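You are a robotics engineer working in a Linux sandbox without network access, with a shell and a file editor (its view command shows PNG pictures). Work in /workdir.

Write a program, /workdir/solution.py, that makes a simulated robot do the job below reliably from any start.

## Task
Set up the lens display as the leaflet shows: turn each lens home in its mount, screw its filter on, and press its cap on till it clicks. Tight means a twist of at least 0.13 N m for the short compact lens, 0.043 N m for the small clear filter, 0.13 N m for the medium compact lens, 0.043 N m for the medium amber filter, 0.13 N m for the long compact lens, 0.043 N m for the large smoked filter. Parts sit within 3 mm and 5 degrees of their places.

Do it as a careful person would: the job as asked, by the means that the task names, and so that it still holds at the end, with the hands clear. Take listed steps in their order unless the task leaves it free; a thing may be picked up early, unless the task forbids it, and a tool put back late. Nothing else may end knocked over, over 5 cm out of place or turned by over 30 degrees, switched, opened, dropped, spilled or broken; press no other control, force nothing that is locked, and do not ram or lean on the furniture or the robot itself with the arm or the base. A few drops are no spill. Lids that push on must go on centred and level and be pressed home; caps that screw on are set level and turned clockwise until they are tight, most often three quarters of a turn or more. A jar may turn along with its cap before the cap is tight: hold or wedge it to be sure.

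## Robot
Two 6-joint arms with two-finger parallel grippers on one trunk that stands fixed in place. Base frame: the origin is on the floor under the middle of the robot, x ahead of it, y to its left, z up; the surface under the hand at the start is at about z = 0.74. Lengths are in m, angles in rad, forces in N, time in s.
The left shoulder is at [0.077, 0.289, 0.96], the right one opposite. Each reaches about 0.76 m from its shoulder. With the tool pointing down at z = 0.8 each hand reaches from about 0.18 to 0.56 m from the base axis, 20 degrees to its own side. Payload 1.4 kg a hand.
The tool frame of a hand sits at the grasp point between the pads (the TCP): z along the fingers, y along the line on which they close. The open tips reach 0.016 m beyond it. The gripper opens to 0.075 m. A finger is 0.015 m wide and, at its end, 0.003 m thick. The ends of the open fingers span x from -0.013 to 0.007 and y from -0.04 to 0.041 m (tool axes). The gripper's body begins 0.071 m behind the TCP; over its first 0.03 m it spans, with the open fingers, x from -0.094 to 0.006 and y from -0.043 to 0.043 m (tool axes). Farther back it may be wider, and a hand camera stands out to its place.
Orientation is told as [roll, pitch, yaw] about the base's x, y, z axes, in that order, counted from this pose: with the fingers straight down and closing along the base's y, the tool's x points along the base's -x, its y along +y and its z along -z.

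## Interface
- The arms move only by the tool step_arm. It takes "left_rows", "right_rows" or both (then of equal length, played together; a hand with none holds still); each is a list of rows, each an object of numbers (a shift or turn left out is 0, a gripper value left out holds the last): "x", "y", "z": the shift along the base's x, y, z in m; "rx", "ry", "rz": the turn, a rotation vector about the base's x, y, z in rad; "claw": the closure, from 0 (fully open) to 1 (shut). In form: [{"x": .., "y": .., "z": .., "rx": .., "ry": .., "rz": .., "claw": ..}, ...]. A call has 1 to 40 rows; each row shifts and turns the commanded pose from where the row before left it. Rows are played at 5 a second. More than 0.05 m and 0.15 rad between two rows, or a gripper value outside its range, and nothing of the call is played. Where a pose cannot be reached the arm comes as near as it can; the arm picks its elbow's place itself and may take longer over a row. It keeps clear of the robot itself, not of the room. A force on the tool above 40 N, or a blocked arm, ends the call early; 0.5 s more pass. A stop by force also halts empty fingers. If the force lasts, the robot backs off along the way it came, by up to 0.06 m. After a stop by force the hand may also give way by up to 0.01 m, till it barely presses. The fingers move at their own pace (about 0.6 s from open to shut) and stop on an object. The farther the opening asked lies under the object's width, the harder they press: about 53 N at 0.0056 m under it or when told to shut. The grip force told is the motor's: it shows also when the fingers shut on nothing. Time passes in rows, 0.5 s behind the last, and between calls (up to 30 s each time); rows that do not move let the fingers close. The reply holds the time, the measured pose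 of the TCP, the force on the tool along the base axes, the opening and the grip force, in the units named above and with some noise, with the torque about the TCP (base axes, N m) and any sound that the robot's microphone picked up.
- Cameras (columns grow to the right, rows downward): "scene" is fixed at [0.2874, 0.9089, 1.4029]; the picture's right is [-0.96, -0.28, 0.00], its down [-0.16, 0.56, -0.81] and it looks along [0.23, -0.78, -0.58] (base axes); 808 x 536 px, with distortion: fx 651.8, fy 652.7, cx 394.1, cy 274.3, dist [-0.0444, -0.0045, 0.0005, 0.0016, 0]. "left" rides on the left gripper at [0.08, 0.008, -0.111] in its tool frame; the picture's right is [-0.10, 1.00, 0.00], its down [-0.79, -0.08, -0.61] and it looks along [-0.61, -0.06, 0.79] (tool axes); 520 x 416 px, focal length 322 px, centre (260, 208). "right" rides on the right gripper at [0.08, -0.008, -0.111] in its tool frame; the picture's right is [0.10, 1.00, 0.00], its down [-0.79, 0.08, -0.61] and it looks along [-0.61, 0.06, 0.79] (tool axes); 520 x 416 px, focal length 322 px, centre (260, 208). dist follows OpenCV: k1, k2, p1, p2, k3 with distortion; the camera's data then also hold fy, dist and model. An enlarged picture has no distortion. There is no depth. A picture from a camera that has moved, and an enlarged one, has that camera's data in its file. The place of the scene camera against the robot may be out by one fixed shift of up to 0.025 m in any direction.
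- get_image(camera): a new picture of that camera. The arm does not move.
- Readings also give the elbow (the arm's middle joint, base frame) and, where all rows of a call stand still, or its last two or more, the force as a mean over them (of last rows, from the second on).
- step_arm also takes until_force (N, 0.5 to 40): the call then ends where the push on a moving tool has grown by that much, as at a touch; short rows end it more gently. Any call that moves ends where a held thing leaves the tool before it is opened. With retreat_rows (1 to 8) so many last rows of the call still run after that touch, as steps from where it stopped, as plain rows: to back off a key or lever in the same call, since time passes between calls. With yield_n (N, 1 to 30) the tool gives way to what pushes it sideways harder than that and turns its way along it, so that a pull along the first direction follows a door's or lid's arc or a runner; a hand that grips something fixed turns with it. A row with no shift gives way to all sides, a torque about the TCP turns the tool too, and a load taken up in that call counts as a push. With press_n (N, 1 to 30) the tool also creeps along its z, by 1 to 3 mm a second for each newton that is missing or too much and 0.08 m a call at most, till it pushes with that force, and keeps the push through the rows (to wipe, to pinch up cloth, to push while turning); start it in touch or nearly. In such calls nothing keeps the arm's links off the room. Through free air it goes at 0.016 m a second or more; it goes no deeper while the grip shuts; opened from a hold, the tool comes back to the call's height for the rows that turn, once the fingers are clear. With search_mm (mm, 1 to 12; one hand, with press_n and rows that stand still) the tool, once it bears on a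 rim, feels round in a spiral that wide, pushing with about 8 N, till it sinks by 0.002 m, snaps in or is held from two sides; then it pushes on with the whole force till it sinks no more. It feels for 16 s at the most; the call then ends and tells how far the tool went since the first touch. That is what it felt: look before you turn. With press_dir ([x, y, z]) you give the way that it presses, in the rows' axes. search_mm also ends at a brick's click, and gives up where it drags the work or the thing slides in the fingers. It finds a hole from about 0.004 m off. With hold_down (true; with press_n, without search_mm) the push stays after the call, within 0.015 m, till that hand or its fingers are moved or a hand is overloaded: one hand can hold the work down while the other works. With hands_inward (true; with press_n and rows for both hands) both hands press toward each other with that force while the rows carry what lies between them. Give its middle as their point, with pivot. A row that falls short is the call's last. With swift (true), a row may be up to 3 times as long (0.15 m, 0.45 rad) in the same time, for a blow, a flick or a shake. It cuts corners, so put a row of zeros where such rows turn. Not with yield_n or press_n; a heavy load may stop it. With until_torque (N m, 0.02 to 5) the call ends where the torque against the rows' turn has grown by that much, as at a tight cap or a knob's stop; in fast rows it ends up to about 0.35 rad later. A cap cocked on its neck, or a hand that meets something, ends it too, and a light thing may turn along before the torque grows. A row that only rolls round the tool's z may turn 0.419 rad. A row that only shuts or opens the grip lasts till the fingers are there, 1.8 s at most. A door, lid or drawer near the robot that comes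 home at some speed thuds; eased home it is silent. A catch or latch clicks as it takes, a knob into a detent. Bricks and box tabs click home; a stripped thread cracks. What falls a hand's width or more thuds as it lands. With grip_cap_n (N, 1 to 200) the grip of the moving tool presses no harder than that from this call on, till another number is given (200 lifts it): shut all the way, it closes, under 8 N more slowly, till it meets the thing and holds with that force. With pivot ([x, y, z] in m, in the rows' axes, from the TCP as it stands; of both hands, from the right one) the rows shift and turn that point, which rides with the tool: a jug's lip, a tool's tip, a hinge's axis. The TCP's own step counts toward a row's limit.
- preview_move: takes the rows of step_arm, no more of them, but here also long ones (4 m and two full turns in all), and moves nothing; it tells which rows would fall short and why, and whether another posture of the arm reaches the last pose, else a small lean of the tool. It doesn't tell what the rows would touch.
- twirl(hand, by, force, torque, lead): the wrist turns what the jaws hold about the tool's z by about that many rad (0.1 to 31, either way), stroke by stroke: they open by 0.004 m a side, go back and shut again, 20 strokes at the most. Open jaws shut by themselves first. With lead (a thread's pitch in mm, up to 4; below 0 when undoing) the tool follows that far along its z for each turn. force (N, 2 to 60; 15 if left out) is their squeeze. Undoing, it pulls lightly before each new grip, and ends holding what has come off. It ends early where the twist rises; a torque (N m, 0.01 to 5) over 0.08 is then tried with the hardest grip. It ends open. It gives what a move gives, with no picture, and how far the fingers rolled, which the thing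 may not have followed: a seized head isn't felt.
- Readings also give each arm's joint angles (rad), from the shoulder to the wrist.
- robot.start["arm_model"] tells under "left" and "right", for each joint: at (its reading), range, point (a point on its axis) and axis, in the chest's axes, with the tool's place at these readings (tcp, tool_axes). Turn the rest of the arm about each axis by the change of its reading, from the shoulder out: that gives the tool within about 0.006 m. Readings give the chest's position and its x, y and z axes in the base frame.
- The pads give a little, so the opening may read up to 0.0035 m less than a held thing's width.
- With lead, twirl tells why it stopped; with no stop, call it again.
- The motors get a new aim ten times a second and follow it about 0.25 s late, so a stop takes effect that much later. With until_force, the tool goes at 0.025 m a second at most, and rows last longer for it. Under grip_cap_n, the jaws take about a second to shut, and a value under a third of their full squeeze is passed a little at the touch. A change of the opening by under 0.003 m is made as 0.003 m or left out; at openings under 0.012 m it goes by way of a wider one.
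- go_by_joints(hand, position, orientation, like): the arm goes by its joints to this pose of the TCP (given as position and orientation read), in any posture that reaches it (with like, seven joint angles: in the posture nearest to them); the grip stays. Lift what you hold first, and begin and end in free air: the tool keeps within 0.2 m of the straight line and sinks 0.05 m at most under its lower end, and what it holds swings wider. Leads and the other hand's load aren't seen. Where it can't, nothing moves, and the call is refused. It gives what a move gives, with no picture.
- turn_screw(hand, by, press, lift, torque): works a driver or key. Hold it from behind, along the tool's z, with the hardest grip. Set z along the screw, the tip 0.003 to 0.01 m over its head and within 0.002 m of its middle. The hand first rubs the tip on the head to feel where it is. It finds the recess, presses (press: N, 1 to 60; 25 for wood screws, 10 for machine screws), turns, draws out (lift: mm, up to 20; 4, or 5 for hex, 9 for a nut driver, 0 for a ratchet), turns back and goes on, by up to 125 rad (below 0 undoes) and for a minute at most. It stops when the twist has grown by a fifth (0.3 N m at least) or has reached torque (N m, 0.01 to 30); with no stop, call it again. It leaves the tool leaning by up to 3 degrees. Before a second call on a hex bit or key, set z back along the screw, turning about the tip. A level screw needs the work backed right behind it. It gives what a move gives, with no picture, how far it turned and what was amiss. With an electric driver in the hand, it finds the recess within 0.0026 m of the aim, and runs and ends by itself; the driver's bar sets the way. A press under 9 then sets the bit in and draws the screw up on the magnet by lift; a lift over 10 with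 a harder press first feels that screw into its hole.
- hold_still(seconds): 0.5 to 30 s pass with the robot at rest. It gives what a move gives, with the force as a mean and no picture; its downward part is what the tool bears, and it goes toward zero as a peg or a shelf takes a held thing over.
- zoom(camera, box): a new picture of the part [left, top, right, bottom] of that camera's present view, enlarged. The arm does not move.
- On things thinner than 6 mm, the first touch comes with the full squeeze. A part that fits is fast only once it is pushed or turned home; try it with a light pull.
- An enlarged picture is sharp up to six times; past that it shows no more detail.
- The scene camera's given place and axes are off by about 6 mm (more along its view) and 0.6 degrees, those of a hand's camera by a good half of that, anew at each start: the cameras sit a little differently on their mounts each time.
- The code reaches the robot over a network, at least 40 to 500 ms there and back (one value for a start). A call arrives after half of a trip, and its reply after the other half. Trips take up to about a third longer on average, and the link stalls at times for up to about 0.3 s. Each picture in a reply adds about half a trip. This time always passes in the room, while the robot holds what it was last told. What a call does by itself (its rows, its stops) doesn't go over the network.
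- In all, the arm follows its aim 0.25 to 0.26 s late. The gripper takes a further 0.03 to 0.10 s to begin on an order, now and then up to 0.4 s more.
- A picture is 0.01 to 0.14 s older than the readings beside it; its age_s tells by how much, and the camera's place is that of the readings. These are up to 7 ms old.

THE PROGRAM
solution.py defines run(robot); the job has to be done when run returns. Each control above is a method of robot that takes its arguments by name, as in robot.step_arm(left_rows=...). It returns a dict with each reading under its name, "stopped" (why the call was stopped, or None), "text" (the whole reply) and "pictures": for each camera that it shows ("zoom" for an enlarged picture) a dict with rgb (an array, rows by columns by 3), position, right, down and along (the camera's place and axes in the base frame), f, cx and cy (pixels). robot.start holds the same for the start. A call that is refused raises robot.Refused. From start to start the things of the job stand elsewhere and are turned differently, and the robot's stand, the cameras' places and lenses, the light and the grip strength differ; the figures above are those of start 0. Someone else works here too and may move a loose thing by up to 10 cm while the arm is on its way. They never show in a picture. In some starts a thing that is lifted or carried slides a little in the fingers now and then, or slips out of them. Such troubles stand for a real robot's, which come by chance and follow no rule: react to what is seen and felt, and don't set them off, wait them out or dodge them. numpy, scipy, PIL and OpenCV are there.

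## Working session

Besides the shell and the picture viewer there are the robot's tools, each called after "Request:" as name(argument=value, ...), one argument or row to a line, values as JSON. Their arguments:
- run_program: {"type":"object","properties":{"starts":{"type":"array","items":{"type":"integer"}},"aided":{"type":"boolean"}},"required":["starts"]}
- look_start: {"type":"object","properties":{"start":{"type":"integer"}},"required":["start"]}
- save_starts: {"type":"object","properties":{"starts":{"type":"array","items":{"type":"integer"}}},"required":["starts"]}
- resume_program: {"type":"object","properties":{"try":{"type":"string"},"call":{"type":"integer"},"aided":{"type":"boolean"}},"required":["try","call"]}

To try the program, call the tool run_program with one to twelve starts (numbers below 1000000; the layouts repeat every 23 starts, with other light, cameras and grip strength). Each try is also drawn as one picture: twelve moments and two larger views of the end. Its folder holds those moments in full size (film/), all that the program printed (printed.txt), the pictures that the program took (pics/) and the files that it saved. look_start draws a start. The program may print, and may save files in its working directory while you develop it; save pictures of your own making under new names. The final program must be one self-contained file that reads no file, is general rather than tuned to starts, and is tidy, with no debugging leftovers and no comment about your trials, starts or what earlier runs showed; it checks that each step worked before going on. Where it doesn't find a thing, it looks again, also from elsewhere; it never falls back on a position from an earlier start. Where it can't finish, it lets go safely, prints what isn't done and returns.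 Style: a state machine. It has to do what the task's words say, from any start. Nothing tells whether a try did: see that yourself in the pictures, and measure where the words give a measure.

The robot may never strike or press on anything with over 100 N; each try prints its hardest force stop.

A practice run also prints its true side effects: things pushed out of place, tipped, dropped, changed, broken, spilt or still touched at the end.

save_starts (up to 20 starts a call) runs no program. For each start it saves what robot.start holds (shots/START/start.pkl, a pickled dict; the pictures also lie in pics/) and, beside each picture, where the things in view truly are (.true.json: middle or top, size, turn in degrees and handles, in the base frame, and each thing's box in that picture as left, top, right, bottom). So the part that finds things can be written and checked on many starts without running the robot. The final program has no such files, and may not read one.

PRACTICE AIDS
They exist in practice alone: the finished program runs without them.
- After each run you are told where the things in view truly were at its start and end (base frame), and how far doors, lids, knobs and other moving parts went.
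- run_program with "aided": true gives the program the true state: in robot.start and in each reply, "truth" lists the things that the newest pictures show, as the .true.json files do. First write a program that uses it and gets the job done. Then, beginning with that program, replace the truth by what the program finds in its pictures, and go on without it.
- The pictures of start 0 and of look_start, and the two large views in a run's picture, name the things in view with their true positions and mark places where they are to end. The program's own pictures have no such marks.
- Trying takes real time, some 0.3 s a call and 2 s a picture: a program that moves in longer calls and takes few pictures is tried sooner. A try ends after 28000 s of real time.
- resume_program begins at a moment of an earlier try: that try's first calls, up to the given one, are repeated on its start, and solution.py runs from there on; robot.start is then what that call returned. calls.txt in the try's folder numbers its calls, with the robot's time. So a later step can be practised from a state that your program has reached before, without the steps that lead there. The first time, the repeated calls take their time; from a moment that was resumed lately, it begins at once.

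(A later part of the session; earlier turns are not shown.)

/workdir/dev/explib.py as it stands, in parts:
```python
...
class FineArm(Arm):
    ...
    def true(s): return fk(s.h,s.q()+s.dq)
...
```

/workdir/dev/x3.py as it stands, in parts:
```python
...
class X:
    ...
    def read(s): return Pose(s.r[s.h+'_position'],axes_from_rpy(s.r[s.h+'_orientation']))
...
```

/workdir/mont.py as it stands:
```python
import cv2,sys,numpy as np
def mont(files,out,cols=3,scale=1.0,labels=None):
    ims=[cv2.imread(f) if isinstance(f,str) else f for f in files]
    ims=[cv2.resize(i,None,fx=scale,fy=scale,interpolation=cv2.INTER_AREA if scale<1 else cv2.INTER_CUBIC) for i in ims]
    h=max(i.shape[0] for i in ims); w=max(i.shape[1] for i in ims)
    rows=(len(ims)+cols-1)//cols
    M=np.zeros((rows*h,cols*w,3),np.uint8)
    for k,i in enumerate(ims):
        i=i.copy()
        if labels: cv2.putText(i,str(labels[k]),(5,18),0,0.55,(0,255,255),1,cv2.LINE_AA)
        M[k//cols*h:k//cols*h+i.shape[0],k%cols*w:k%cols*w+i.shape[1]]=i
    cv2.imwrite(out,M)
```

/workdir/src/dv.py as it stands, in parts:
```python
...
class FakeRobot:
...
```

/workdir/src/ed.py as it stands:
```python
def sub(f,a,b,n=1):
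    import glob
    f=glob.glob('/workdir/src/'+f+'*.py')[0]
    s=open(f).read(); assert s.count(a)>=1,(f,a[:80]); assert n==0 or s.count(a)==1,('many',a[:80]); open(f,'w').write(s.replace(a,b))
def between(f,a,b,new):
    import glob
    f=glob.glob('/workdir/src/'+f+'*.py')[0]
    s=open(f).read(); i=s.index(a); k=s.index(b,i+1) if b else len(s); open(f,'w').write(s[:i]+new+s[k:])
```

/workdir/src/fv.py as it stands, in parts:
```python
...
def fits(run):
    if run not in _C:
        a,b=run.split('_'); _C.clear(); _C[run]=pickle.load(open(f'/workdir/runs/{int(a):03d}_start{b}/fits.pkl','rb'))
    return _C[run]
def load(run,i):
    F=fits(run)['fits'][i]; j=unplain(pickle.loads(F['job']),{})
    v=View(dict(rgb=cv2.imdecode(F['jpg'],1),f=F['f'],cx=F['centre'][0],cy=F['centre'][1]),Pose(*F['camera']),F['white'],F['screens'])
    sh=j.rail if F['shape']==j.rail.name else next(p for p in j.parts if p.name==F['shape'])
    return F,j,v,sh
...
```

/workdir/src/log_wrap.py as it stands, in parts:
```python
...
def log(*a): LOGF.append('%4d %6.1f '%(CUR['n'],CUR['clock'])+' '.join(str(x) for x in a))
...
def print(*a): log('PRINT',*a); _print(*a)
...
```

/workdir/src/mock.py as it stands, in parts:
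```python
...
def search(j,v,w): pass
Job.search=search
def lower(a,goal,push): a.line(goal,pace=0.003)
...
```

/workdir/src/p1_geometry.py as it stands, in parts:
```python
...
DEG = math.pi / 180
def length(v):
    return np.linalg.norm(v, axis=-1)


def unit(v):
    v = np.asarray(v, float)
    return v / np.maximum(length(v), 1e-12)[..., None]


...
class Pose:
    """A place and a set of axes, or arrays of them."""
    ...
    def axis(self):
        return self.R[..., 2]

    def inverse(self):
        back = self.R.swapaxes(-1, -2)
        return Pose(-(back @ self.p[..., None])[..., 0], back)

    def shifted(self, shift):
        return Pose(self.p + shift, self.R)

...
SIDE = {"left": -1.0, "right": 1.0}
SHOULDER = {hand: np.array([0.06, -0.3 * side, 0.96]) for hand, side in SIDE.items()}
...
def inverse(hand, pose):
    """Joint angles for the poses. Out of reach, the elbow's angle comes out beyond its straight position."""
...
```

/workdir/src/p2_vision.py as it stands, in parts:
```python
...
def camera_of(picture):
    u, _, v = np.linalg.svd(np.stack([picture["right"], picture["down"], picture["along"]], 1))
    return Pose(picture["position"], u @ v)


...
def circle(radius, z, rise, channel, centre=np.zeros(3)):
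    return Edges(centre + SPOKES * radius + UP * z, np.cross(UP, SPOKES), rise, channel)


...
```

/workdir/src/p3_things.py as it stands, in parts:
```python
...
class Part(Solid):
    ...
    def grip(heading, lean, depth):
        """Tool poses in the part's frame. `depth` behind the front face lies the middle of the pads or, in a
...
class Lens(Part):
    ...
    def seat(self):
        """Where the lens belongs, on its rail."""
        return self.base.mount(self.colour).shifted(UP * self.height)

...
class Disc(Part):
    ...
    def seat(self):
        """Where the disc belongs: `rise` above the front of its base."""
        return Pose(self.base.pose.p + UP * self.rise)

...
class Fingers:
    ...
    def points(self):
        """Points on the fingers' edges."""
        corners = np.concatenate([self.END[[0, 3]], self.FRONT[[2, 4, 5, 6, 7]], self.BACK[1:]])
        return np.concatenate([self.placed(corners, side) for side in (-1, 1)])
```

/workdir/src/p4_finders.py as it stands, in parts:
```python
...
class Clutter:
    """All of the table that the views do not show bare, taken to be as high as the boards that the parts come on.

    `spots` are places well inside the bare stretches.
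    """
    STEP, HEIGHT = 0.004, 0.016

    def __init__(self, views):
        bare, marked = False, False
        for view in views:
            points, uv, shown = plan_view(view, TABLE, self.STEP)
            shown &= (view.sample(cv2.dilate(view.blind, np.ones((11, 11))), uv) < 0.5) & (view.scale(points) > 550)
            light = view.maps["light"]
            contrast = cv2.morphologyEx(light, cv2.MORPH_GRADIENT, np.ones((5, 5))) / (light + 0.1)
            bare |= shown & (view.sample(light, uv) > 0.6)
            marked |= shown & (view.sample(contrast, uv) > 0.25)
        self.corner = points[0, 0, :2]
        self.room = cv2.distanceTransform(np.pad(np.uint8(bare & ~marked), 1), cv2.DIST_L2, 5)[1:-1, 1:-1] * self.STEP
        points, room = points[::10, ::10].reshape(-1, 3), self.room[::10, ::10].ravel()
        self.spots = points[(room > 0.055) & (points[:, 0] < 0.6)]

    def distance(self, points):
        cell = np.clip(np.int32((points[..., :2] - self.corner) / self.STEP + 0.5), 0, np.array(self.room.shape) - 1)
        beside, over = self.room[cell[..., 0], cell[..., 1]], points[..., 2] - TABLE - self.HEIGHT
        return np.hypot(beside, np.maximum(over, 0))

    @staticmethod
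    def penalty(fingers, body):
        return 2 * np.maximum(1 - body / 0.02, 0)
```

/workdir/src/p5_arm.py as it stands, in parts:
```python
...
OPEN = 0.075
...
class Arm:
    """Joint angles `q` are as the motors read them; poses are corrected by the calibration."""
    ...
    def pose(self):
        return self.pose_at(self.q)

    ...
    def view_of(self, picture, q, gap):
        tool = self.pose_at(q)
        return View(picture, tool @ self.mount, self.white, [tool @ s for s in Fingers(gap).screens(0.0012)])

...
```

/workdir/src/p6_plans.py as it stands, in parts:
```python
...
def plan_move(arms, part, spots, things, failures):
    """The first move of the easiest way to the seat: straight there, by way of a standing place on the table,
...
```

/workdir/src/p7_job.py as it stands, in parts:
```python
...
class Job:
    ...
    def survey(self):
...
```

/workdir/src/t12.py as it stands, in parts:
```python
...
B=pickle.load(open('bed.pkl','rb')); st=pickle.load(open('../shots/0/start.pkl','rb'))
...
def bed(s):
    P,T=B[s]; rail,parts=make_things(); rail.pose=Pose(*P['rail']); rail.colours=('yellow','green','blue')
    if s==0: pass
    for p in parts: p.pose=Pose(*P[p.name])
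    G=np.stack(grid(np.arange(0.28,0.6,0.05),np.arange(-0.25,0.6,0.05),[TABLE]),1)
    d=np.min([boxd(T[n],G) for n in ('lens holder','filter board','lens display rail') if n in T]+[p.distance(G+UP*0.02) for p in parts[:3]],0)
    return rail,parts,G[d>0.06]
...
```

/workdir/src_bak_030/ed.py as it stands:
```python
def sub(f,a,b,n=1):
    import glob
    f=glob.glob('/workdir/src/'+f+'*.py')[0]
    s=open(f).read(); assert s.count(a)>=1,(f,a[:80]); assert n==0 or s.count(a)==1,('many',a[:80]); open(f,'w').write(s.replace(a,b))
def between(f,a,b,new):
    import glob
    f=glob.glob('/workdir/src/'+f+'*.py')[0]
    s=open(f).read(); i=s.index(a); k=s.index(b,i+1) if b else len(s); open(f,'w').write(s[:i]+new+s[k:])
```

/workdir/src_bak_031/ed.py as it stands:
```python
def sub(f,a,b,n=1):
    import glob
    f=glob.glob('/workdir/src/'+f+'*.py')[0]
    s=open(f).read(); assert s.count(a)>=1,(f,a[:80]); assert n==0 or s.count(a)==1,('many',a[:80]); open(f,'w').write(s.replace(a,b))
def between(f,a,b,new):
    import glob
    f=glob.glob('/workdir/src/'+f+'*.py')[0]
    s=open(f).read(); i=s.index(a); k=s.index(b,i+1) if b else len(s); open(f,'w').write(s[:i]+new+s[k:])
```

```bash
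cd /workdir/src; sed -i "s/^Job.search=search/Job.search=search; Job.sits=lambda j:True/" mock.py; time python mock.py 1; python - <<'EOF'
import re
L=open('/tmp/log.txt').read().split('\n')
print(' '.join(re.search(r'== (\w+)',l)[1] for l in L if '==' in l)[-400:])
EOF
python t12.py
```

```text
2188 lines
long lens: it does not come tight
The lens display is set up.
 829  958.2 PRINT The lens display is set up.
n pick carry set_down plan pick carry set_down plan pick insert tighten recover inspect tighten next_part plan pick insert tighten next_part plan pick insert tighten next_part plan pick insert tighten next_part plan pick insert press_on inspect centre push_home next_part plan pick insert press_on inspect centre push_home next_part plan pick insert press_on inspect centre push_home next_part finish
0 l4(0.0) l28(0.5) ~65~55~50~55l60(6.2)l16(0.2) 40 5s
1 l44(2.3) l130(8.7)l50(4.6)l28(0.5) l110(5.4)l50(3.2)l12(0.1) 62 19s
2 l32(0.7) l0(0.0) l110(5.6)l50(2.8)l4(0.0) 35 6s
3 r44(1.6) l90(5.5)l50(3.6)l0(0.0) l120(5.3)l50(3.1)l8(0.1) 58 18s
4 l32(1.0) l-40(3.8)l0(0.0) l90(4.8)l50(2.8)l8(0.0) 65 15s
5 l0(0.0) l28(0.8) ~55l130(8.9)l50(2.9)l4(0.0) 36 6s
6 l44(1.9) l28(0.5) l-50(3.8)l24(0.5) 35 2s
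7 l40(1.0) l0(0.0) l90(5.6)l50(2.7)l4(0.0) 38 9s
8 l48(8.1)l28(0.5) l16(0.2) l-50(3.1)l4(0.0) 60 7s
9 l0(0.0) l32(0.8) l-40(4.6)l32(0.7) 47 2s
10 l28(0.6) l36(1.3) l-50(3.1)l0(0.0) 38 3s
11 l4(0.0) l40(1.4) l120(5.1)l50(2.8)l4(0.0) 27 4s
12 l28(0.9) l44(1.3) l80(4.7)l50(2.7)l0(0.0) 36 8s
13 l20(0.2) l-40(5.4)l4(0.1) l50(3.0)l16(0.2) 29 5s
14 l4(0.0) l56(10.3)l20(0.3) l120(6.3)l50(4.1)l36(0.9) 58 8s
15 l44(1.9) l20(0.3) l-110(7.6)l50(3.4)l20(0.3) 46 9s
16 l16(0.2) l8(0.1) l-40(3.8)l28(0.5) 51 2s
17 l0(0.0) l32(0.7) l120(5.4)l50(3.6)l32(0.6) 40 4s
18 l36(0.8) l16(0.2) ~55~50~45l-110(6.9)l50(3.9)l36(0.8) 64 9s
19 l36(0.9) l0(0.0) l100(5.0)l50(2.9)l0(0.0) 36 7s
20 l44(2.4) l8(0.0) l-50(3.1)l0(0.0) 31 5s
21 l24(0.7) l44(2.4) ~70~65~60~55l-40(5.4)l4(0.0) 40 5s
22 l24(0.4) l0(0.0) r-50(3.4)l0(0.0) 30 2s
real	0m23.135s
user	0m22.395s
sys	0m0.888s
```

```bash
cd /workdir/src; cat > t30.py <<'EOF'
from t12 import *
arms=[Arm(FakeRobot(st),h) for h in SIDE]
for s,i in ((14,1),(8,0),(20,0),(21,1),(1,0)):
    out=[]
    for d in (-0.008,0,0.004,0.008,0.012,0.016,0.024):
        rail,parts,spots=bed(s); p=parts[i]
        for q in parts[:i]: q.pose=q.seat(); q.seated=True
        w=unit((p.pose.p-SHOULDER['left'])*[1,1,0]); p.pose=p.pose.shifted(w*d)
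        m=plan_move(arms,p,spots,[rail]+parts,[])
        out.append('NONE' if m is None else '%s%d(%.1f)'%(m.arm.hand[0],round(math.acos(-m.grip.axis[2])/DEG),m.cost))
    print(s,p.name,p.pose.p,p.pose.axis.round(2),'r %.3f'%length((p.pose.p-SHOULDER['left'])[:2]-w[:2]*d),out)
ims=[]
for s in (0,14,18,8):
    pics=pickle.load(open(f'/workdir/runs/032_start{s}/survey.pkl','rb')); S=pickle.load(open(f'/workdir/runs/032_start{s}/fits.pkl','rb'))['snap']
    j=pickle.loads(S[min(S)]); views=[]
    for h,p in pics:
        a=[x for x in j['arms'] if x['hand']==h][0]; P=lambda d:Pose(d['p'],d['R'])
        A=object.__new__(Arm); A.hand=h; A.offsets=a['offsets']; A.shift=a['shift']; A.mount=P(a['mount']); A.white=a['white']
        views.append(A.view_of(p,inverse(h,camera_of(p)@P(a['given_mount']).inverse()),OPEN))
    c=Clutter(views); im=cv2.applyColorMap(np.uint8(np.clip(c.room/0.08,0,1)*255),cv2.COLORMAP_VIRIDIS); im[c.room==0]=0
    im=cv2.resize(im,None,fx=2,fy=2,interpolation=cv2.INTER_NEAREST)
    for q in c.spots: cv2.circle(im,tuple(int(x) for x in ((q[:2]-c.corner)/c.STEP*2)[::-1]),2,(0,0,255),-1)
    for k,(p,R) in B[s][0].items(): cv2.circle(im,tuple(int(x) for x in ((p[:2]-c.corner)/c.STEP*2)[::-1]),3,(255,255,255),-1)
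    ims.append(im[::-1,::-1]); print(s,len(c.spots))
cv2.imwrite('/workdir/v/a.png',np.vstack([np.hstack(ims[:2]),np.hstack(ims[2:])]))
EOF
python t30.py
```

```text
14 medium lens [0.7909 0.3765 0.794 ] [0. 0. 1.] r 0.711 ['l56(9.4)', 'l56(10.3)', 'l60(10.9)', 'l60(11.3)', 'l60(11.7)', 'l60(12.4)', 'l64(14.2)']
8 short lens [0.7131 0.0257 0.78  ] [0. 0. 1.] r 0.684 ['l48(7.0)', 'l48(8.1)', 'l52(8.4)', 'l52(8.7)', 'l52(9.1)', 'l52(9.6)', 'l56(11.6)']
20 short lens [0.7337 0.4057 0.78  ] [0. 0. 1.] r 0.658 ['l44(1.9)', 'l44(2.4)', 'l44(2.8)', 'l44(3.3)', 'l44(4.0)', 'l48(6.4)', 'l48(7.5)']
21 medium lens [0.7056 0.5332 0.794 ] [0. 0. 1.] r 0.662 ['l44(1.9)', 'l44(2.4)', 'l44(2.8)', 'l48(4.4)', 'l48(4.7)', 'l48(5.0)', 'l52(6.1)']
1 short lens [0.426  0.3235 0.78  ] [0. 0. 1.] r 0.343 ['l44(2.4)', 'l44(2.3)', 'l44(2.3)', 'l44(2.3)', 'l44(2.3)', 'l44(2.3)', 'l44(2.2)']
0 77
14 89
18 58
8 95
```

View /workdir/v/a.png

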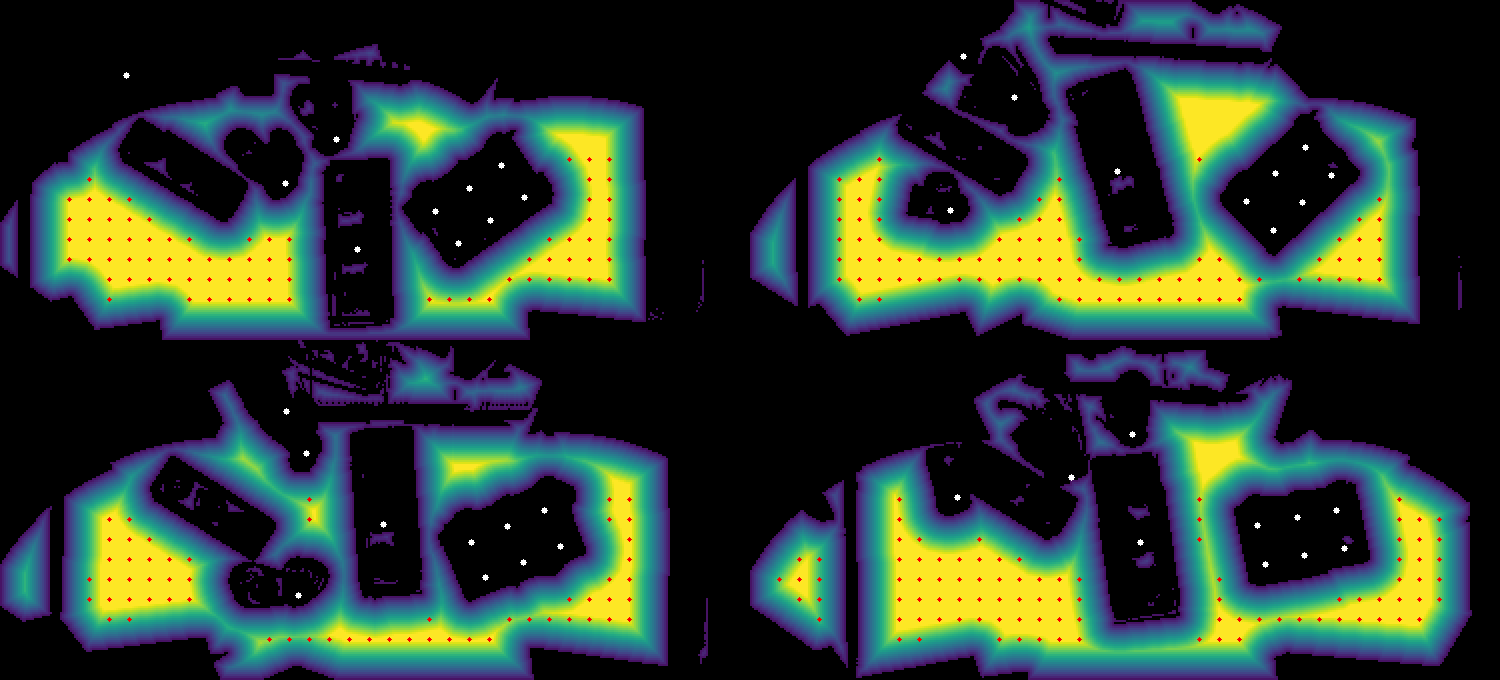

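```bash
cd /workdir/src; python - <<'EOF'
from dv import *
pics=pickle.load(open('/workdir/runs/032_start8/survey.pkl','rb'))
st=pickle.load(open('../shots/8/start.pkl','rb'))
a=np.hstack([pics[0][1]['rgb'],pics[4][1]['rgb']]); b=cv2.resize(st['pictures']['scene']['rgb'],(627,416))
cv2.imwrite('/workdir/v/a.png',np.hstack([a,b])[...,::-1])
EOF
```

```text
(no output)
```

View /workdir/v/a.png

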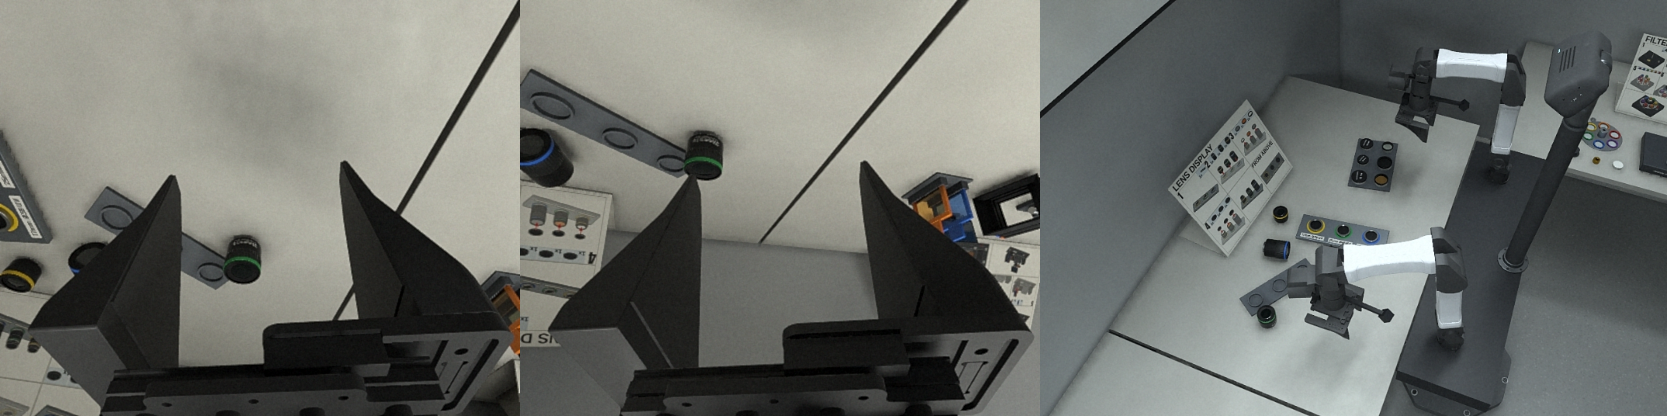

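```bash
cd /workdir/src; python - <<'EOF'
from ed import *
between('p4','''        self.corner = points[0, 0, :2]''','''        points, room = points[::10''','''        stretches = cv2.connectedComponents(np.uint8(bare & ~marked), connectivity=4)[1]
        own = (stretches > 0) & np.isin(stretches, stretches[np.abs(points[..., 1]) < 0.4])
        self.corner = points[0, 0, :2]
        self.room = cv2.distanceTransform(np.pad(np.uint8(own), 1), cv2.DIST_L2, 5)[1:-1, 1:-1] * self.STEP
''')
sub('p4','''    `spots` are places well inside the bare stretches.''','''    `spots` are places well inside the bare stretches, leaving out those of the neighbouring tables.''')
EOF
python t30.py | tail -4; python mock.py 2; cp -r /workdir/src /workdir/src_bak_033
```

```text
0 77
14 89
18 58
8 87
2190 lines
short lens: it does not come tight
"solution.py", line 2089, in g
    if after: after(self,r,CUR['n']-n,b,*a,**k)
              ~~~~~^^^^^^^^^^^^^^^^^^^^^^^^^^^^
  File "solution.py", line 2170, in <lambda>
    wrap(Job,'stroke',lambda j,r,n,b,grips:log('    stroke %d of %d'%(r[0]*5,len(grips.p)*5-5),'FIRM' if r[1] else '','lean %.0f'%(math.acos(-j.arm.pose.axis[2])/DEG),' '.join(SEG),'gap',mm(j.arm.gap),tr(j.part)),lambda *a:SEG.clear())
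                                                                                                                                   ~~~~~~~~~^^^^^^^^^^^^^^^^^^^^^
ValueError: math domain error

 431  501.9 Traceback (most recent call last):
  File "solution.py", line 2182, in run
    if RESUME is None: j.run()
                       ~~~~~^^
  File "solution.py", line 1420, in run
    state = state()
  File "solution.py", line 2088, in g
    r=f(self,*a,**k)
  File "solution.py", line 1938, in tighten
    passed, firm = self.stroke(grips[:5] if was_firm else grips)
                   ~~~~~~~~~~~^^^^^^^^^^^^^^^^^^^^^^^^^^^^^^^^^^
  File "solution.py", line 2089, in g
    if after: after(self,r,CUR['n']-n,b,*a,**k)
              ~~~~~^^^^^^^^^^^^^^^^^^^^^^^^^^^^
  File "solution.py", line 2170, in <lambda>
    wrap(Job,'stroke',lambda j,r,n,b,grips:log('    stroke %d of %d'%(r[0]*5,len(grips.p)*5-5),'FIRM' if r[1] else '','lean %.0f'%(math.acos(-j.arm.pose.axis[2])/DEG),' '.join(SEG),'gap',mm(j.arm.gap),tr(j.part)),lambda *a:SEG.clear())
                                                                                                                                   ~~~~~~~~~^^^^^^^^^^^^^^^^^^^^^
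ValueError: math domain error
```

Request:
run_program(
  starts=[2,3,4,7,11,12,13,14,15,17,19,21],
  aided=true,
)

```text
start 2: the program ran to its end; ended at 1282 s after 992 calls; force stops 0; side effects: none; picture: runs/033_start2/film.png
truly, at the start (base frame, m): lens display rail middle [0.427, 0.17, 0.752], turned 152.0 degrees; short compact lens middle [0.648, 0.399, 0.76], turned -88.0 degrees; small clear filter middle [0.558, -0.193, 0.759], turned -67.0 degrees; small pinch cap middle [0.542, -0.083, 0.759], turned -62.0 degrees; medium compact lens middle [0.454, 0.461, 0.767], turned -150.0 degrees; medium amber filter middle [0.431, -0.097, 0.759], turned -47.0 degrees; medium pinch cap middle [0.605, -0.131, 0.759], turned -48.0 degrees; long compact lens middle [0.637, 0.285, 0.769], turned -113.0 degrees; large smoked filter middle [0.495, -0.145, 0.759], turned -27.0 degrees; large pinch cap middle [0.478, -0.034, 0.759], turned -34.0 degrees; lens holder middle [0.535, 0.42, 0.747], turned -122.0 degrees; filter board middle [0.518, -0.114, 0.747], turned -37.0 degrees; leaflet middle [0.802, 0.206, 0.873], turned -92.0 degrees
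truly, at the end (base frame, m): lens display rail middle [0.427, 0.17, 0.752], turned 152.0 degrees; medium compact lens middle [0.423, 0.162, 0.785], turned 109.0 degrees; medium amber filter middle [0.423, 0.162, 0.815], turned -27.0 degrees; medium pinch cap middle [0.423, 0.162, 0.822], turned -18.0 degrees; long compact lens middle [0.341, 0.205, 0.797], turned -114.0 degrees; large smoked filter middle [0.341, 0.205, 0.839], turned 13.0 degrees; large pinch cap middle [0.341, 0.205, 0.846], turned -14.0 degrees; lens holder middle [0.535, 0.42, 0.747], turned -122.0 degrees
The lens display is set up.

start 3: the program ran to its end; ended at 1712 s after 1338 calls; force stops 0; side effects: none; picture: runs/033_start3/film.png
truly, at the start (base frame, m): lens display rail middle [0.376, 0.106, 0.752], turned -38.0 degrees; short compact lens middle [0.621, 0.018, 0.76], turned 67.0 degrees; small clear filter middle [0.56, -0.304, 0.759], turned -81.0 degrees; small pinch cap middle [0.57, -0.193, 0.759], turned -76.0 degrees; medium compact lens middle [0.533, 0.286, 0.767], turned -155.0 degrees; medium amber filter middle [0.459, -0.18, 0.759], turned -61.0 degrees; medium pinch cap middle [0.621, -0.255, 0.759], turned -62.0 degrees; long compact lens middle [0.645, 0.241, 0.769], turned 117.0 degrees; large smoked filter middle [0.51, -0.242, 0.759], turned -41.0 degrees; large pinch cap middle [0.52, -0.131, 0.759], turned -48.0 degrees; filter board middle [0.54, -0.217, 0.747], turned -51.0 degrees
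truly, at the end (base frame, m): lens display rail middle [0.376, 0.106, 0.752], turned -38.0 degrees; short compact lens middle [0.31, 0.17, 0.778], turned -63.0 degrees; small clear filter middle [0.31, 0.17, 0.801], turned -21.0 degrees; small pinch cap middle [0.31, 0.17, 0.808], turned -36.0 degrees; medium compact lens middle [0.382, 0.113, 0.785], turned 73.0 degrees; medium amber filter middle [0.382, 0.113, 0.815], turned -32.0 degrees; medium pinch cap middle [0.382, 0.113, 0.822], turned -22.0 degrees; long compact lens middle [0.454, 0.057, 0.797], turned 52.0 degrees; large smoked filter middle [0.454, 0.057, 0.839], turned -11.0 degrees; large pinch cap middle [0.454, 0.057, 0.846], turned -28.0 degrees; lens holder middle [0.57, 0.409, 0.747], turned -154.0 degrees
The lens display is set up.

start 4: the program ran to its end; ended at 1844 s after 1333 calls; force stops 0; side effects: none; picture: runs/033_start4/film.png
truly, at the start (base frame, m): lens display rail middle [0.355, 0.052, 0.752], turned -11.0 degrees; short compact lens middle [0.601, 0.058, 0.76], turned -154.0 degrees; small clear filter middle [0.434, -0.403, 0.759], turned -97.0 degrees; small pinch cap middle [0.475, -0.299, 0.759], turned -92.0 degrees; medium compact lens middle [0.649, 0.33, 0.767], turned 29.0 degrees; medium amber filter middle [0.371, -0.256, 0.759], turned -77.0 degrees; medium pinch cap middle [0.506, -0.372, 0.759], turned -78.0 degrees; long compact lens middle [0.593, 0.473, 0.773], turned 83.0 degrees; large smoked filter middle [0.403, -0.329, 0.759], turned -57.0 degrees; large pinch cap middle [0.443, -0.225, 0.759], turned -64.0 degrees; filter board middle [0.439, -0.314, 0.747], turned -67.0 degrees
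truly, at the end (base frame, m): lens display rail middle [0.355, 0.052, 0.752], turned -11.0 degrees; short compact lens middle [0.267, 0.079, 0.778], turned 55.0 degrees; small clear filter middle [0.267, 0.079, 0.801], turned -53.0 degrees; small pinch cap middle [0.267, 0.079, 0.808], turned -32.0 degrees; medium compact lens middle [0.357, 0.061, 0.785], turned -20.0 degrees; medium amber filter middle [0.357, 0.061, 0.815], turned -27.0 degrees; medium pinch cap middle [0.357, 0.061, 0.822], turned -18.0 degrees; long compact lens middle [0.447, 0.044, 0.797], turned 63.0 degrees; large smoked filter middle [0.447, 0.044, 0.839], turned -17.0 degrees; large pinch cap middle [0.447, 0.044, 0.846], turned -35.0 degrees; filter board middle [0.439, -0.314, 0.747], turned -67.0 degrees; lens holder middle [0.542, 0.362, 0.747], turned -147.0 degrees
The lens display is set up.

start 7: the program ran to its end; ended at 1472 s after 1026 calls; force stops 0; side effects: none; picture: runs/033_start7/film.png
truly, at the start (base frame, m): lens display rail middle [0.431, 0.135, 0.752], turned -110.0 degrees; short compact lens middle [0.68, 0.307, 0.76], turned 99.0 degrees; small clear filter middle [0.499, -0.307, 0.759], turned -103.0 degrees; small pinch cap middle [0.551, -0.208, 0.759], turned -98.0 degrees; medium compact lens middle [0.36, 0.336, 0.767], turned 109.0 degrees; medium amber filter middle [0.453, -0.154, 0.759], turned -83.0 degrees; medium pinch cap middle [0.574, -0.285, 0.759], turned -84.0 degrees; long compact lens middle [0.595, 0.218, 0.769], turned 103.0 degrees; large smoked filter middle [0.476, -0.23, 0.759], turned -63.0 degrees; large pinch cap middle [0.528, -0.132, 0.759], turned -70.0 degrees; lens holder middle [0.535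, 0.42, 0.747], turned -122.0 degrees; filter board middle [0.513, -0.219, 0.747], turned -73.0 degrees
truly, at the end (base frame, m): lens display rail middle [0.431, 0.135, 0.752], turned -110.0 degrees; short compact lens middle [0.47, 0.218, 0.778], turned 28.0 degrees; small clear filter middle [0.47, 0.218, 0.801], turned -24.0 degrees; small pinch cap middle [0.47, 0.218, 0.808], turned -29.0 degrees; medium compact lens middle [0.439, 0.132, 0.785], turned 17.0 degrees; medium amber filter middle [0.439, 0.132, 0.815], turned -53.0 degrees; medium pinch cap middle [0.439, 0.132, 0.822], turned -34.0 degrees; long compact lens middle [0.408, 0.045, 0.797], turned 155.0 degrees; large smoked filter middle [0.408, 0.045, 0.839], turned 4.0 degrees; large pinch cap middle [0.408, 0.045, 0.846], turned -41.0 degrees; lens holder middle [0.535, 0.42, 0.747], turned -122.0 degrees
smoked filter: it is not to be seen on its seat
The lens display is set up.

start 11: the program ran to its end; ended at 1437 s after 973 calls; force stops 0; side effects: none; picture: runs/033_start11/film.png
truly, at the start (base frame, m): lens display rail middle [0.416, 0.201, 0.752], turned 139.0 degrees; short compact lens middle [0.323, 0.383, 0.76], turned -24.0 degrees; small clear filter middle [0.448, -0.235, 0.759], turned -87.0 degrees; small pinch cap middle [0.47, -0.126, 0.759], turned -82.0 degrees; medium compact lens middle [0.635, 0.068, 0.767], turned 100.0 degrees; medium amber filter middle [0.361, -0.101, 0.759], turned -67.0 degrees; medium pinch cap middle [0.514, -0.193, 0.759], turned -68.0 degrees; long compact lens middle [0.607, 0.434, 0.769], turned -171.0 degrees; large smoked filter middle [0.405, -0.168, 0.759], turned -47.0 degrees; large pinch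 cap middle [0.426, -0.059, 0.759], turned -54.0 degrees; filter board middle [0.437, -0.147, 0.747], turned -57.0 degrees; lens holder middle [0.535, 0.47, 0.747], turned -122.0 degrees
truly, at the end (base frame, m): lens display rail middle [0.416, 0.201, 0.752], turned 139.0 degrees; short compact lens middle [0.479, 0.134, 0.778], turned -126.0 degrees; small clear filter middle [0.479, 0.134, 0.801], turned -70.0 degrees; small pinch cap middle [0.479, 0.134, 0.808], turned -51.0 degrees; medium compact lens middle [0.41, 0.194, 0.785], turned -21.0 degrees; medium amber filter middle [0.41, 0.194, 0.815], turned -27.0 degrees; medium pinch cap middle [0.41, 0.194, 0.822], turned -18.0 degrees; long compact lens middle [0.341, 0.255, 0.797], turned 137.0 degrees; large smoked filter middle [0.341, 0.255, 0.839], turned -46.0 degrees; large pinch cap middle [0.341, 0.255, 0.846], turned -14.0 degrees; lens holder middle [0.535, 0.47, 0.747], turned -122.0 degrees
long lens: the left arm was stopped on its way (stopped in row 12 (left hand): the held thing left the tool; the commanded pose is now the measured one)
The lens display is set up.

start 12: the program ran to its end; ended at 2024 s after 1344 calls; force stops 0; side effects: none; picture: runs/033_start12/film.png
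truly, at the start (base frame, m): lens display rail middle [0.503, 0.071, 0.752], turned -174.0 degrees; short compact lens middle [0.355, 0.189, 0.76], turned 10.0 degrees; small clear filter middle [0.437, -0.283, 0.759], turned -103.0 degrees; small pinch cap middle [0.489, -0.183, 0.759], turned -98.0 degrees; medium compact lens middle [0.7, 0.376, 0.767], turned 97.0 degrees; medium amber filter middle [0.391, -0.129, 0.759], turned -83.0 degrees; medium pinch cap middle [0.512, -0.26, 0.759], turned -84.0 degrees; long compact lens middle [0.588, 0.268, 0.769], turned 115.0 degrees; large smoked filter middle [0.414, -0.206, 0.759], turned -63.0 degrees; large pinch cap middle [0.465, -0.107, 0.759], turned -70.0 degrees; lens holder middle [0.535, 0.42, 0.747], turned -122.0 degrees; filter board middle [0.451, -0.195, 0.747], turned -73.0 degrees
truly, at the end (base frame, m): lens display rail middle [0.503, 0.071, 0.752], turned -174.0 degrees; short compact lens middle [0.595, 0.071, 0.778], turned -1.0 degrees; small clear filter middle [0.595, 0.071, 0.802], turned -33.0 degrees; small pinch cap middle [0.489, -0.183, 0.759], turned -98.0 degrees; medium compact lens middle [0.504, 0.062, 0.785], turned 6.0 degrees; medium amber filter middle [0.504, 0.062, 0.815], turned -63.0 degrees; medium pinch cap middle [0.504, 0.062, 0.822], turned -55.0 degrees; long compact lens middle [0.412, 0.052, 0.797], turned -30.0 degrees; large smoked filter middle [0.412, 0.052, 0.839], turned -33.0 degrees; large pinch cap middle [0.412, 0.052, 0.846], turned -47.0 degrees; lens holder middle [0.535, 0.42, 0.747], turned -122.0 degrees; filter board middle [0.451, -0.195, 0.747], turned -73.0 degrees
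clear filter: the hand does not get to its place
clear filter: it is not to be seen
clear filter: it is not to be seen
clear filter: it is not to be seen
large cap: it is not to be seen on its seat
Not done: clear filter, small cap

start 13: the program ran to its end; ended at 1892 s after 1231 calls; force stops 0; side effects: none; picture: runs/033_start13/film.png
truly, at the start (base frame, m): lens display rail middle [0.472, 0.122, 0.752], turned -91.0 degrees; short compact lens middle [0.577, 0.164, 0.76], turned 10.0 degrees; small clear filter middle [0.458, -0.322, 0.759], turned -101.0 degrees; small pinch cap middle [0.505, -0.22, 0.759], turned -96.0 degrees; medium compact lens middle [0.338, 0.274, 0.767], turned 145.0 degrees; medium amber filter middle [0.405, -0.171, 0.759], turned -81.0 degrees; medium pinch cap middle [0.531, -0.296, 0.759], turned -82.0 degrees; long compact lens middle [0.381, 0.481, 0.769], turned 132.0 degrees; large smoked filter middle [0.431, -0.246, 0.759], turned -61.0 degrees; large pinch cap middle [0.478, -0.145, 0.759], turned -68.0 degrees; lens holder middle [0.455, 0.417, 0.747], turned -121.0 degrees; filter board middle [0.468, -0.233, 0.747], turned -71.0 degrees
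truly, at the end (base frame, m): lens display rail middle [0.472, 0.123, 0.752], turned -91.0 degrees; short compact lens middle [0.481, 0.215, 0.778], turned -51.0 degrees; small clear filter middle [0.481, 0.215, 0.801], turned -21.0 degrees; small pinch cap middle [0.481, 0.215, 0.808], turned -86.0 degrees; medium compact lens middle [0.481, 0.123, 0.785], turned 1.0 degrees; medium amber filter middle [0.481, 0.123, 0.815], turned -50.0 degrees; medium pinch cap middle [0.481, 0.123, 0.822], turned -42.0 degrees; long compact lens middle [0.48, 0.031, 0.797], turned 92.0 degrees; large smoked filter middle [0.48, 0.031, 0.839], turned -31.0 degrees; large pinch cap middle [0.48, 0.031, 0.846], turned -47.0 degrees; lens holder middle [0.454, 0.416, 0.747], turned -121.0 degrees; filter board middle [0.468, -0.233, 0.747], turned -71.0 degrees
amber filter: the hand does not get to its place
small cap: the hand does not get to its place
The lens display is set up.

start 14: the program ran to its end; ended at 1791 s after 1532 calls; force stops 0; side effects: none; picture: runs/033_start14/film.png
truly, at the start (base frame, m): lens display rail middle [0.54, 0.056, 0.752], turned 15.0 degrees; short compact lens middle [0.458, 0.399, 0.76], turned 44.0 degrees; small clear filter middle [0.529, -0.363, 0.759], turned -77.0 degrees; small pinch cap middle [0.532, -0.251, 0.759], turned -72.0 degrees; medium compact lens middle [0.767, 0.374, 0.767], turned -167.0 degrees; medium amber filter middle [0.42, -0.246, 0.759], turned -57.0 degrees; medium pinch cap middle [0.586, -0.31, 0.759], turned -58.0 degrees; long compact lens middle [0.652, 0.249, 0.769], turned -147.0 degrees; large smoked filter middle [0.475, -0.304, 0.759], turned -37.0 degrees;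 large pinch cap middle [0.477, -0.193, 0.759], turned -44.0 degrees; lens holder middle [0.585, 0.37, 0.747], turned -122.0 degrees; filter board middle [0.503, -0.278, 0.747], turned -47.0 degrees
truly, at the end (base frame, m): lens display rail middle [0.54, 0.057, 0.752], turned 15.0 degrees; short compact lens middle [0.449, 0.042, 0.778], turned -61.0 degrees; small clear filter middle [0.449, 0.042, 0.801], turned -25.0 degrees; small pinch cap middle [0.449, 0.042, 0.808], turned -32.0 degrees; medium compact lens middle [0.538, 0.065, 0.785], turned 83.0 degrees; medium amber filter middle [0.538, 0.065, 0.815], turned 0.0 degrees; medium pinch cap middle [0.538, 0.065, 0.822], turned -19.0 degrees; long compact lens middle [0.627, 0.089, 0.797], turned 107.0 degrees; large smoked filter middle [0.627, 0.089, 0.839], turned 32.0 degrees; large pinch cap middle [0.627, 0.089, 0.846], turned -13.0 degrees; filter board middle [0.503, -0.278, 0.747], turned -47.0 degrees
smoked filter: the hand does not get to its place
The lens display is set up.

start 15: the program ran to its end; ended at 1916 s after 1190 calls; force stops 0; side effects: none; picture: runs/033_start15/film.png
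truly, at the start (base frame, m): lens display rail middle [0.482, 0.132, 0.752], turned -63.0 degrees; short compact lens middle [0.69, 0.419, 0.76], turned 23.0 degrees; small clear filter middle [0.491, -0.263, 0.759], turned -107.0 degrees; small pinch cap middle [0.549, -0.167, 0.759], turned -102.0 degrees; medium compact lens middle [0.601, 0.347, 0.767], turned 95.0 degrees; medium amber filter middle [0.454, -0.108, 0.759], turned -87.0 degrees; medium pinch cap middle [0.567, -0.245, 0.759], turned -88.0 degrees; long compact lens middle [0.681, 0.513, 0.769], turned -92.0 degrees; large smoked filter middle [0.473, -0.185, 0.759], turned -67.0 degrees; large pinch cap middle [0.53, -0.09, 0.759], turned -74.0 degrees; lens holder middle [0.535, 0.42, 0.747], turned -122.0 degrees; filter board middle [0.511, -0.176, 0.747], turned -77.0 degrees
truly, at the end (base frame, m): lens display rail middle [0.482, 0.132, 0.752], turned -63.0 degrees; short compact lens middle [0.449, 0.219, 0.778], turned -75.0 degrees; small clear filter middle [0.449, 0.219, 0.801], turned 15.0 degrees; small pinch cap middle [0.449, 0.219, 0.808], turned -52.0 degrees; medium compact lens middle [0.49, 0.136, 0.785], turned 14.0 degrees; medium amber filter middle [0.49, 0.136, 0.815], turned -57.0 degrees; medium pinch cap middle [0.49, 0.136, 0.822], turned -47.0 degrees; long compact lens middle [0.532, 0.054, 0.797], turned 32.0 degrees; large smoked filter middle [0.532, 0.054, 0.839], turned -46.0 degrees; large pinch cap middle [0.532, 0.054, 0.846], turned -64.0 degrees; lens holder middle [0.493, 0.413, 0.747], turned -109.0 degrees
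smoked filter: the hand does not get to its place
The lens display is set up.

start 17: the program ran to its end; ended at 1480 s after 1181 calls; force stops 0; side effects: none; picture: runs/033_start17/film.png
truly, at the start (base frame, m): lens display rail middle [0.463, 0.007, 0.752], turned -8.0 degrees; short compact lens middle [0.432, 0.202, 0.76], turned 118.0 degrees; small clear filter middle [0.397, -0.352, 0.759], turned -111.0 degrees; small pinch cap middle [0.461, -0.261, 0.759], turned -106.0 degrees; medium compact lens middle [0.643, 0.187, 0.767], turned 169.0 degrees; medium amber filter middle [0.372, -0.194, 0.759], turned -91.0 degrees; medium pinch cap middle [0.474, -0.34, 0.759], turned -92.0 degrees; long compact lens middle [0.638, 0.301, 0.769], turned 158.0 degrees; large smoked filter middle [0.384, -0.273, 0.759], turned -71.0 degrees; large pinch cap middle [0.449, -0.182, 0.759], turned -78.0 degrees; filter board middle [0.423, -0.267, 0.747], turned -81.0 degrees; lens holder middle [0.535, 0.37, 0.747], turned -122.0 degrees
truly, at the end (base frame, m): lens display rail middle [0.463, 0.007, 0.752], turned -8.0 degrees; short compact lens middle [0.373, 0.029, 0.778], turned 37.0 degrees; small clear filter middle [0.373, 0.029, 0.801], turned -61.0 degrees; small pinch cap middle [0.373, 0.029, 0.808], turned -66.0 degrees; medium compact lens middle [0.464, 0.016, 0.785], turned 78.0 degrees; medium amber filter middle [0.464, 0.016, 0.815], turned -60.0 degrees; medium pinch cap middle [0.464, 0.016, 0.822], turned -42.0 degrees; long compact lens middle [0.556, 0.004, 0.797], turned 99.0 degrees; large smoked filter middle [0.556, 0.004, 0.839], turned 8.0 degrees; large pinch cap middle [0.556, 0.004, 0.846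], turned -58.0 degrees; filter board middle [0.423, -0.267, 0.747], turned -81.0 degrees; lens holder middle [0.535, 0.37, 0.747], turned -122.0 degrees
long lens: it is not in the fingers
The lens display is set up.

start 19: the program ran to its end; ended at 1619 s after 994 calls; force stops 0; side effects: none; picture: runs/033_start19/film.png
truly, at the start (base frame, m): lens display rail middle [0.387, 0.103, 0.752], turned -172.0 degrees; short compact lens middle [0.666, 0.278, 0.76], turned 137.0 degrees; small clear filter middle [0.463, -0.287, 0.759], turned -77.0 degrees; small pinch cap middle [0.466, -0.175, 0.759], turned -72.0 degrees; medium compact lens middle [0.432, 0.418, 0.767], turned 112.0 degrees; medium amber filter middle [0.354, -0.169, 0.759], turned -57.0 degrees; medium pinch cap middle [0.52, -0.234, 0.759], turned -58.0 degrees; long compact lens middle [0.56, 0.252, 0.769], turned -172.0 degrees; large smoked filter middle [0.409, -0.228, 0.759], turned -37.0 degrees; large pinch cap middle [0.412, -0.116, 0.759], turned -44.0 degrees; filter board middle [0.437, -0.202, 0.747], turned -47.0 degrees; lens holder middle [0.535, 0.42, 0.747], turned -122.0 degrees
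truly, at the end (base frame, m): lens display rail middle [0.387, 0.103, 0.752], turned -172.0 degrees; short compact lens middle [0.479, 0.107, 0.778], turned 66.0 degrees; small clear filter middle [0.479, 0.107, 0.801], turned -37.0 degrees; small pinch cap middle [0.479, 0.107, 0.808], turned -52.0 degrees; medium compact lens middle [0.388, 0.094, 0.785], turned 3.0 degrees; medium amber filter middle [0.388, 0.094, 0.815], turned -27.0 degrees; medium pinch cap middle [0.388, 0.094, 0.822], turned -18.0 degrees; long compact lens middle [0.297, 0.081, 0.797], turned 177.0 degrees; large smoked filter middle [0.297, 0.081, 0.839], turned 13.0 degrees; large pinch cap middle [0.297, 0.081, 0.846], turned -14.0 degrees; lens holder middle [0.535, 0.42, 0.747], turned -122.0 degrees; filter board middle [0.437, -0.202, 0.747], turned -47.0 degrees
medium lens: the left arm was stopped on its way (stopped in row 12 (left hand): the held thing left the tool; the commanded pose is now the measured one)
The lens display is set up.

start 21: the program ran to its end; ended at 1403 s after 1060 calls; force stops 0; side effects: none; picture: runs/033_start21/film.png
truly, at the start (base frame, m): lens display rail middle [0.384, 0.126, 0.752], turned 8.0 degrees; short compact lens middle [0.604, 0.162, 0.76], turned -155.0 degrees; small clear filter middle [0.464, -0.194, 0.759], turned -84.0 degrees; small pinch cap middle [0.481, -0.083, 0.759], turned -79.0 degrees; medium compact lens middle [0.683, 0.525, 0.767], turned 111.0 degrees; medium amber filter middle [0.37, -0.064, 0.759], turned -64.0 degrees; medium pinch cap middle [0.527, -0.148, 0.759], turned -65.0 degrees; long compact lens middle [0.785, 0.489, 0.769], turned -47.0 degrees; large smoked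 filter middle [0.417, -0.129, 0.759], turned -44.0 degrees; large pinch cap middle [0.434, -0.018, 0.759], turned -51.0 degrees; filter board middle [0.449, -0.106, 0.747], turned -54.0 degrees; lens holder middle [0.535, 0.47, 0.747], turned -122.0 degrees
truly, at the end (base frame, m): lens display rail middle [0.384, 0.126, 0.752], turned 8.0 degrees; short compact lens middle [0.292, 0.122, 0.778], turned 64.0 degrees; small clear filter middle [0.292, 0.122, 0.801], turned -35.0 degrees; small pinch cap middle [0.292, 0.122, 0.808], turned -49.0 degrees; medium compact lens middle [0.383, 0.135, 0.785], turned -50.0 degrees; medium amber filter middle [0.383, 0.135, 0.815], turned -44.0 degrees; medium pinch cap middle [0.383, 0.135, 0.822], turned -33.0 degrees; long compact lens middle [0.474, 0.148, 0.797], turned -135.0 degrees; large smoked filter middle [0.474, 0.148, 0.839], turned -14.0 degrees; large pinch cap middle [0.474, 0.148, 0.846], turned -31.0 degrees; lens holder middle [0.535, 0.47, 0.747], turned -122.0 degrees
The lens display is set up.
```

```bash
cd /workdir/src; python sm.py 33 | awk '{k=$1; $1=""; sub(/ [0-9]+-[0-9]+/,""); gsub(/ (lens|filter|cap)/,""); sub(/\[.*\]/,""); if(k!=p){printf "\n%s:",k; p=k}; printf "%s |",$0}'; echo; for s in 3 4 15 13; do python - <<EOF
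import json,glob
for f in glob.glob('/workdir/shots/$s/pics/*scene*.true.json')[:1]:
    d=json.load(open(f)); d=d if isinstance(d,list) else d.get('things',d)
    print($s,[(t['centre'],t['yaw']) for t in d if t['name']=='lens holder'])
EOF
done; python -c "
from t12 import *
for s in (3,4,15): print(s,B[s][1].get('lens holder'))"
```

```text
2: short fPIwIT 85  | medium fPIwIT 80  | long fPDPDPIT 80  | clear PIT 745  | amber PIT 745  | smoked PIT 745  | small PIp<snap> | medium PIp<snap> | large PIp<snap> |
3: short fPIT 80  | medium fPDPDPIT 80  | long fPDPDPIwIT 80  | clear PIT 740  | amber PIT 745  | smoked PIT 745  | small PIp?PIp?CH<snap> | medium PIp<snap> | large PIp?CH<snap> |
4: short fPIT 80  | medium fPDPDPIT 80  | long fPDPDPIwIwIT 80  | clear PIT 770  | amber PIT 745  | smoked PIT 780  | small PIp<snap> | medium PIp<snap> | large PIp?CH<snap> |
7: short fPIT 80  | medium fPIT 85  | long fPDPDPIT 80  | clear PDPIT 745  | amber PIT 745  | smoked PIT!?PIT 745  | small PDPIp<snap> | medium PIp?CH<snap> | large PIp<snap> |
11: short fPIT 95  | medium fPIT 80  | long fP<LEFT><LEFT>!fPDPIT 80  | clear PIT 740  | amber PIT 730  | smoked PIT 745  | small PIp?CH<snap> | medium PIp<snap> | large PIp?CH<snap> |
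12: short fPIT 90  | medium fPIT 80  | long fPDPDPIT 80  | clear PDPIT!?Pf!f!f! 360  | amber PIT 740  | smoked PIT 740  | medium PIp<snap> | large PIp?PIp?C!?CH<snap> |
13: short fPIT 85  | medium fPDPIwIT 80  | long fPDPIT 80  | clear PDPIT 745  | amber PIT!?T 750  | smoked PIT 745  | small PDPfP!fPIp<snap> | medium PIp<snap> | large PIp<snap> |
14: short fPIT 95  | medium fPDPIT 85  | long fPDPDPIT 85  | clear PIT 745  | amber PIT 815  | smoked PPDPIT!?T 735  | small PIp<snap> | medium PIp<snap> | large PIp?CH<snap> |
15: short fPIT 85  | medium fPIT 85  | long fRRPPDPDPIT 80  | clear PDPIT 745  | amber PIT 745  | smoked PIT!?T 740  | small PDPIp<snap> | medium PIp<snap> | large PIp<snap> |
17: short fPIT 80  | medium fPIT 80  | long fPDPDP<LEFT>!fPIT 80  | clear PIT 745  | amber PIT 740  | smoked PIT 745  | small PIp<snap> | medium PIp?CH<snap> | large PIp<snap> |
19: short fPIT 80  | medium fPI<thud><LEFT><LEFT>!fPfPIT 80  | long fPDPDPIwIT 80  | clear PIT 740  | amber PIT 735  | smoked PIT 740  | small PIp<snap> | medium PIp<snap> | large PIp<snap> |
21: short fPIT 95  | medium fPIT 90  | long fRRPRRPDPIwIT 85  | clear PIT 745  | amber PIT 745  | smoked PIT 740  | small PIp<snap> | medium PIp?CH<snap> | large PIp<snap> |
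3 []
4 []
15 [([0.535, 0.42, 0.747], -122.0)]
13 [([0.455, 0.417, 0.747], -121.0)]
3 None
4 None
15 {'name': 'lens holder', 'centre': [0.535, 0.42, 0.747], 'size': [0.24, 0.072, 0.015], 'yaw': -122.0, 'tilt': 0, 'foot_top_z': [0.74, 0.755], 'box': [309, 165, 369, 246]}
```

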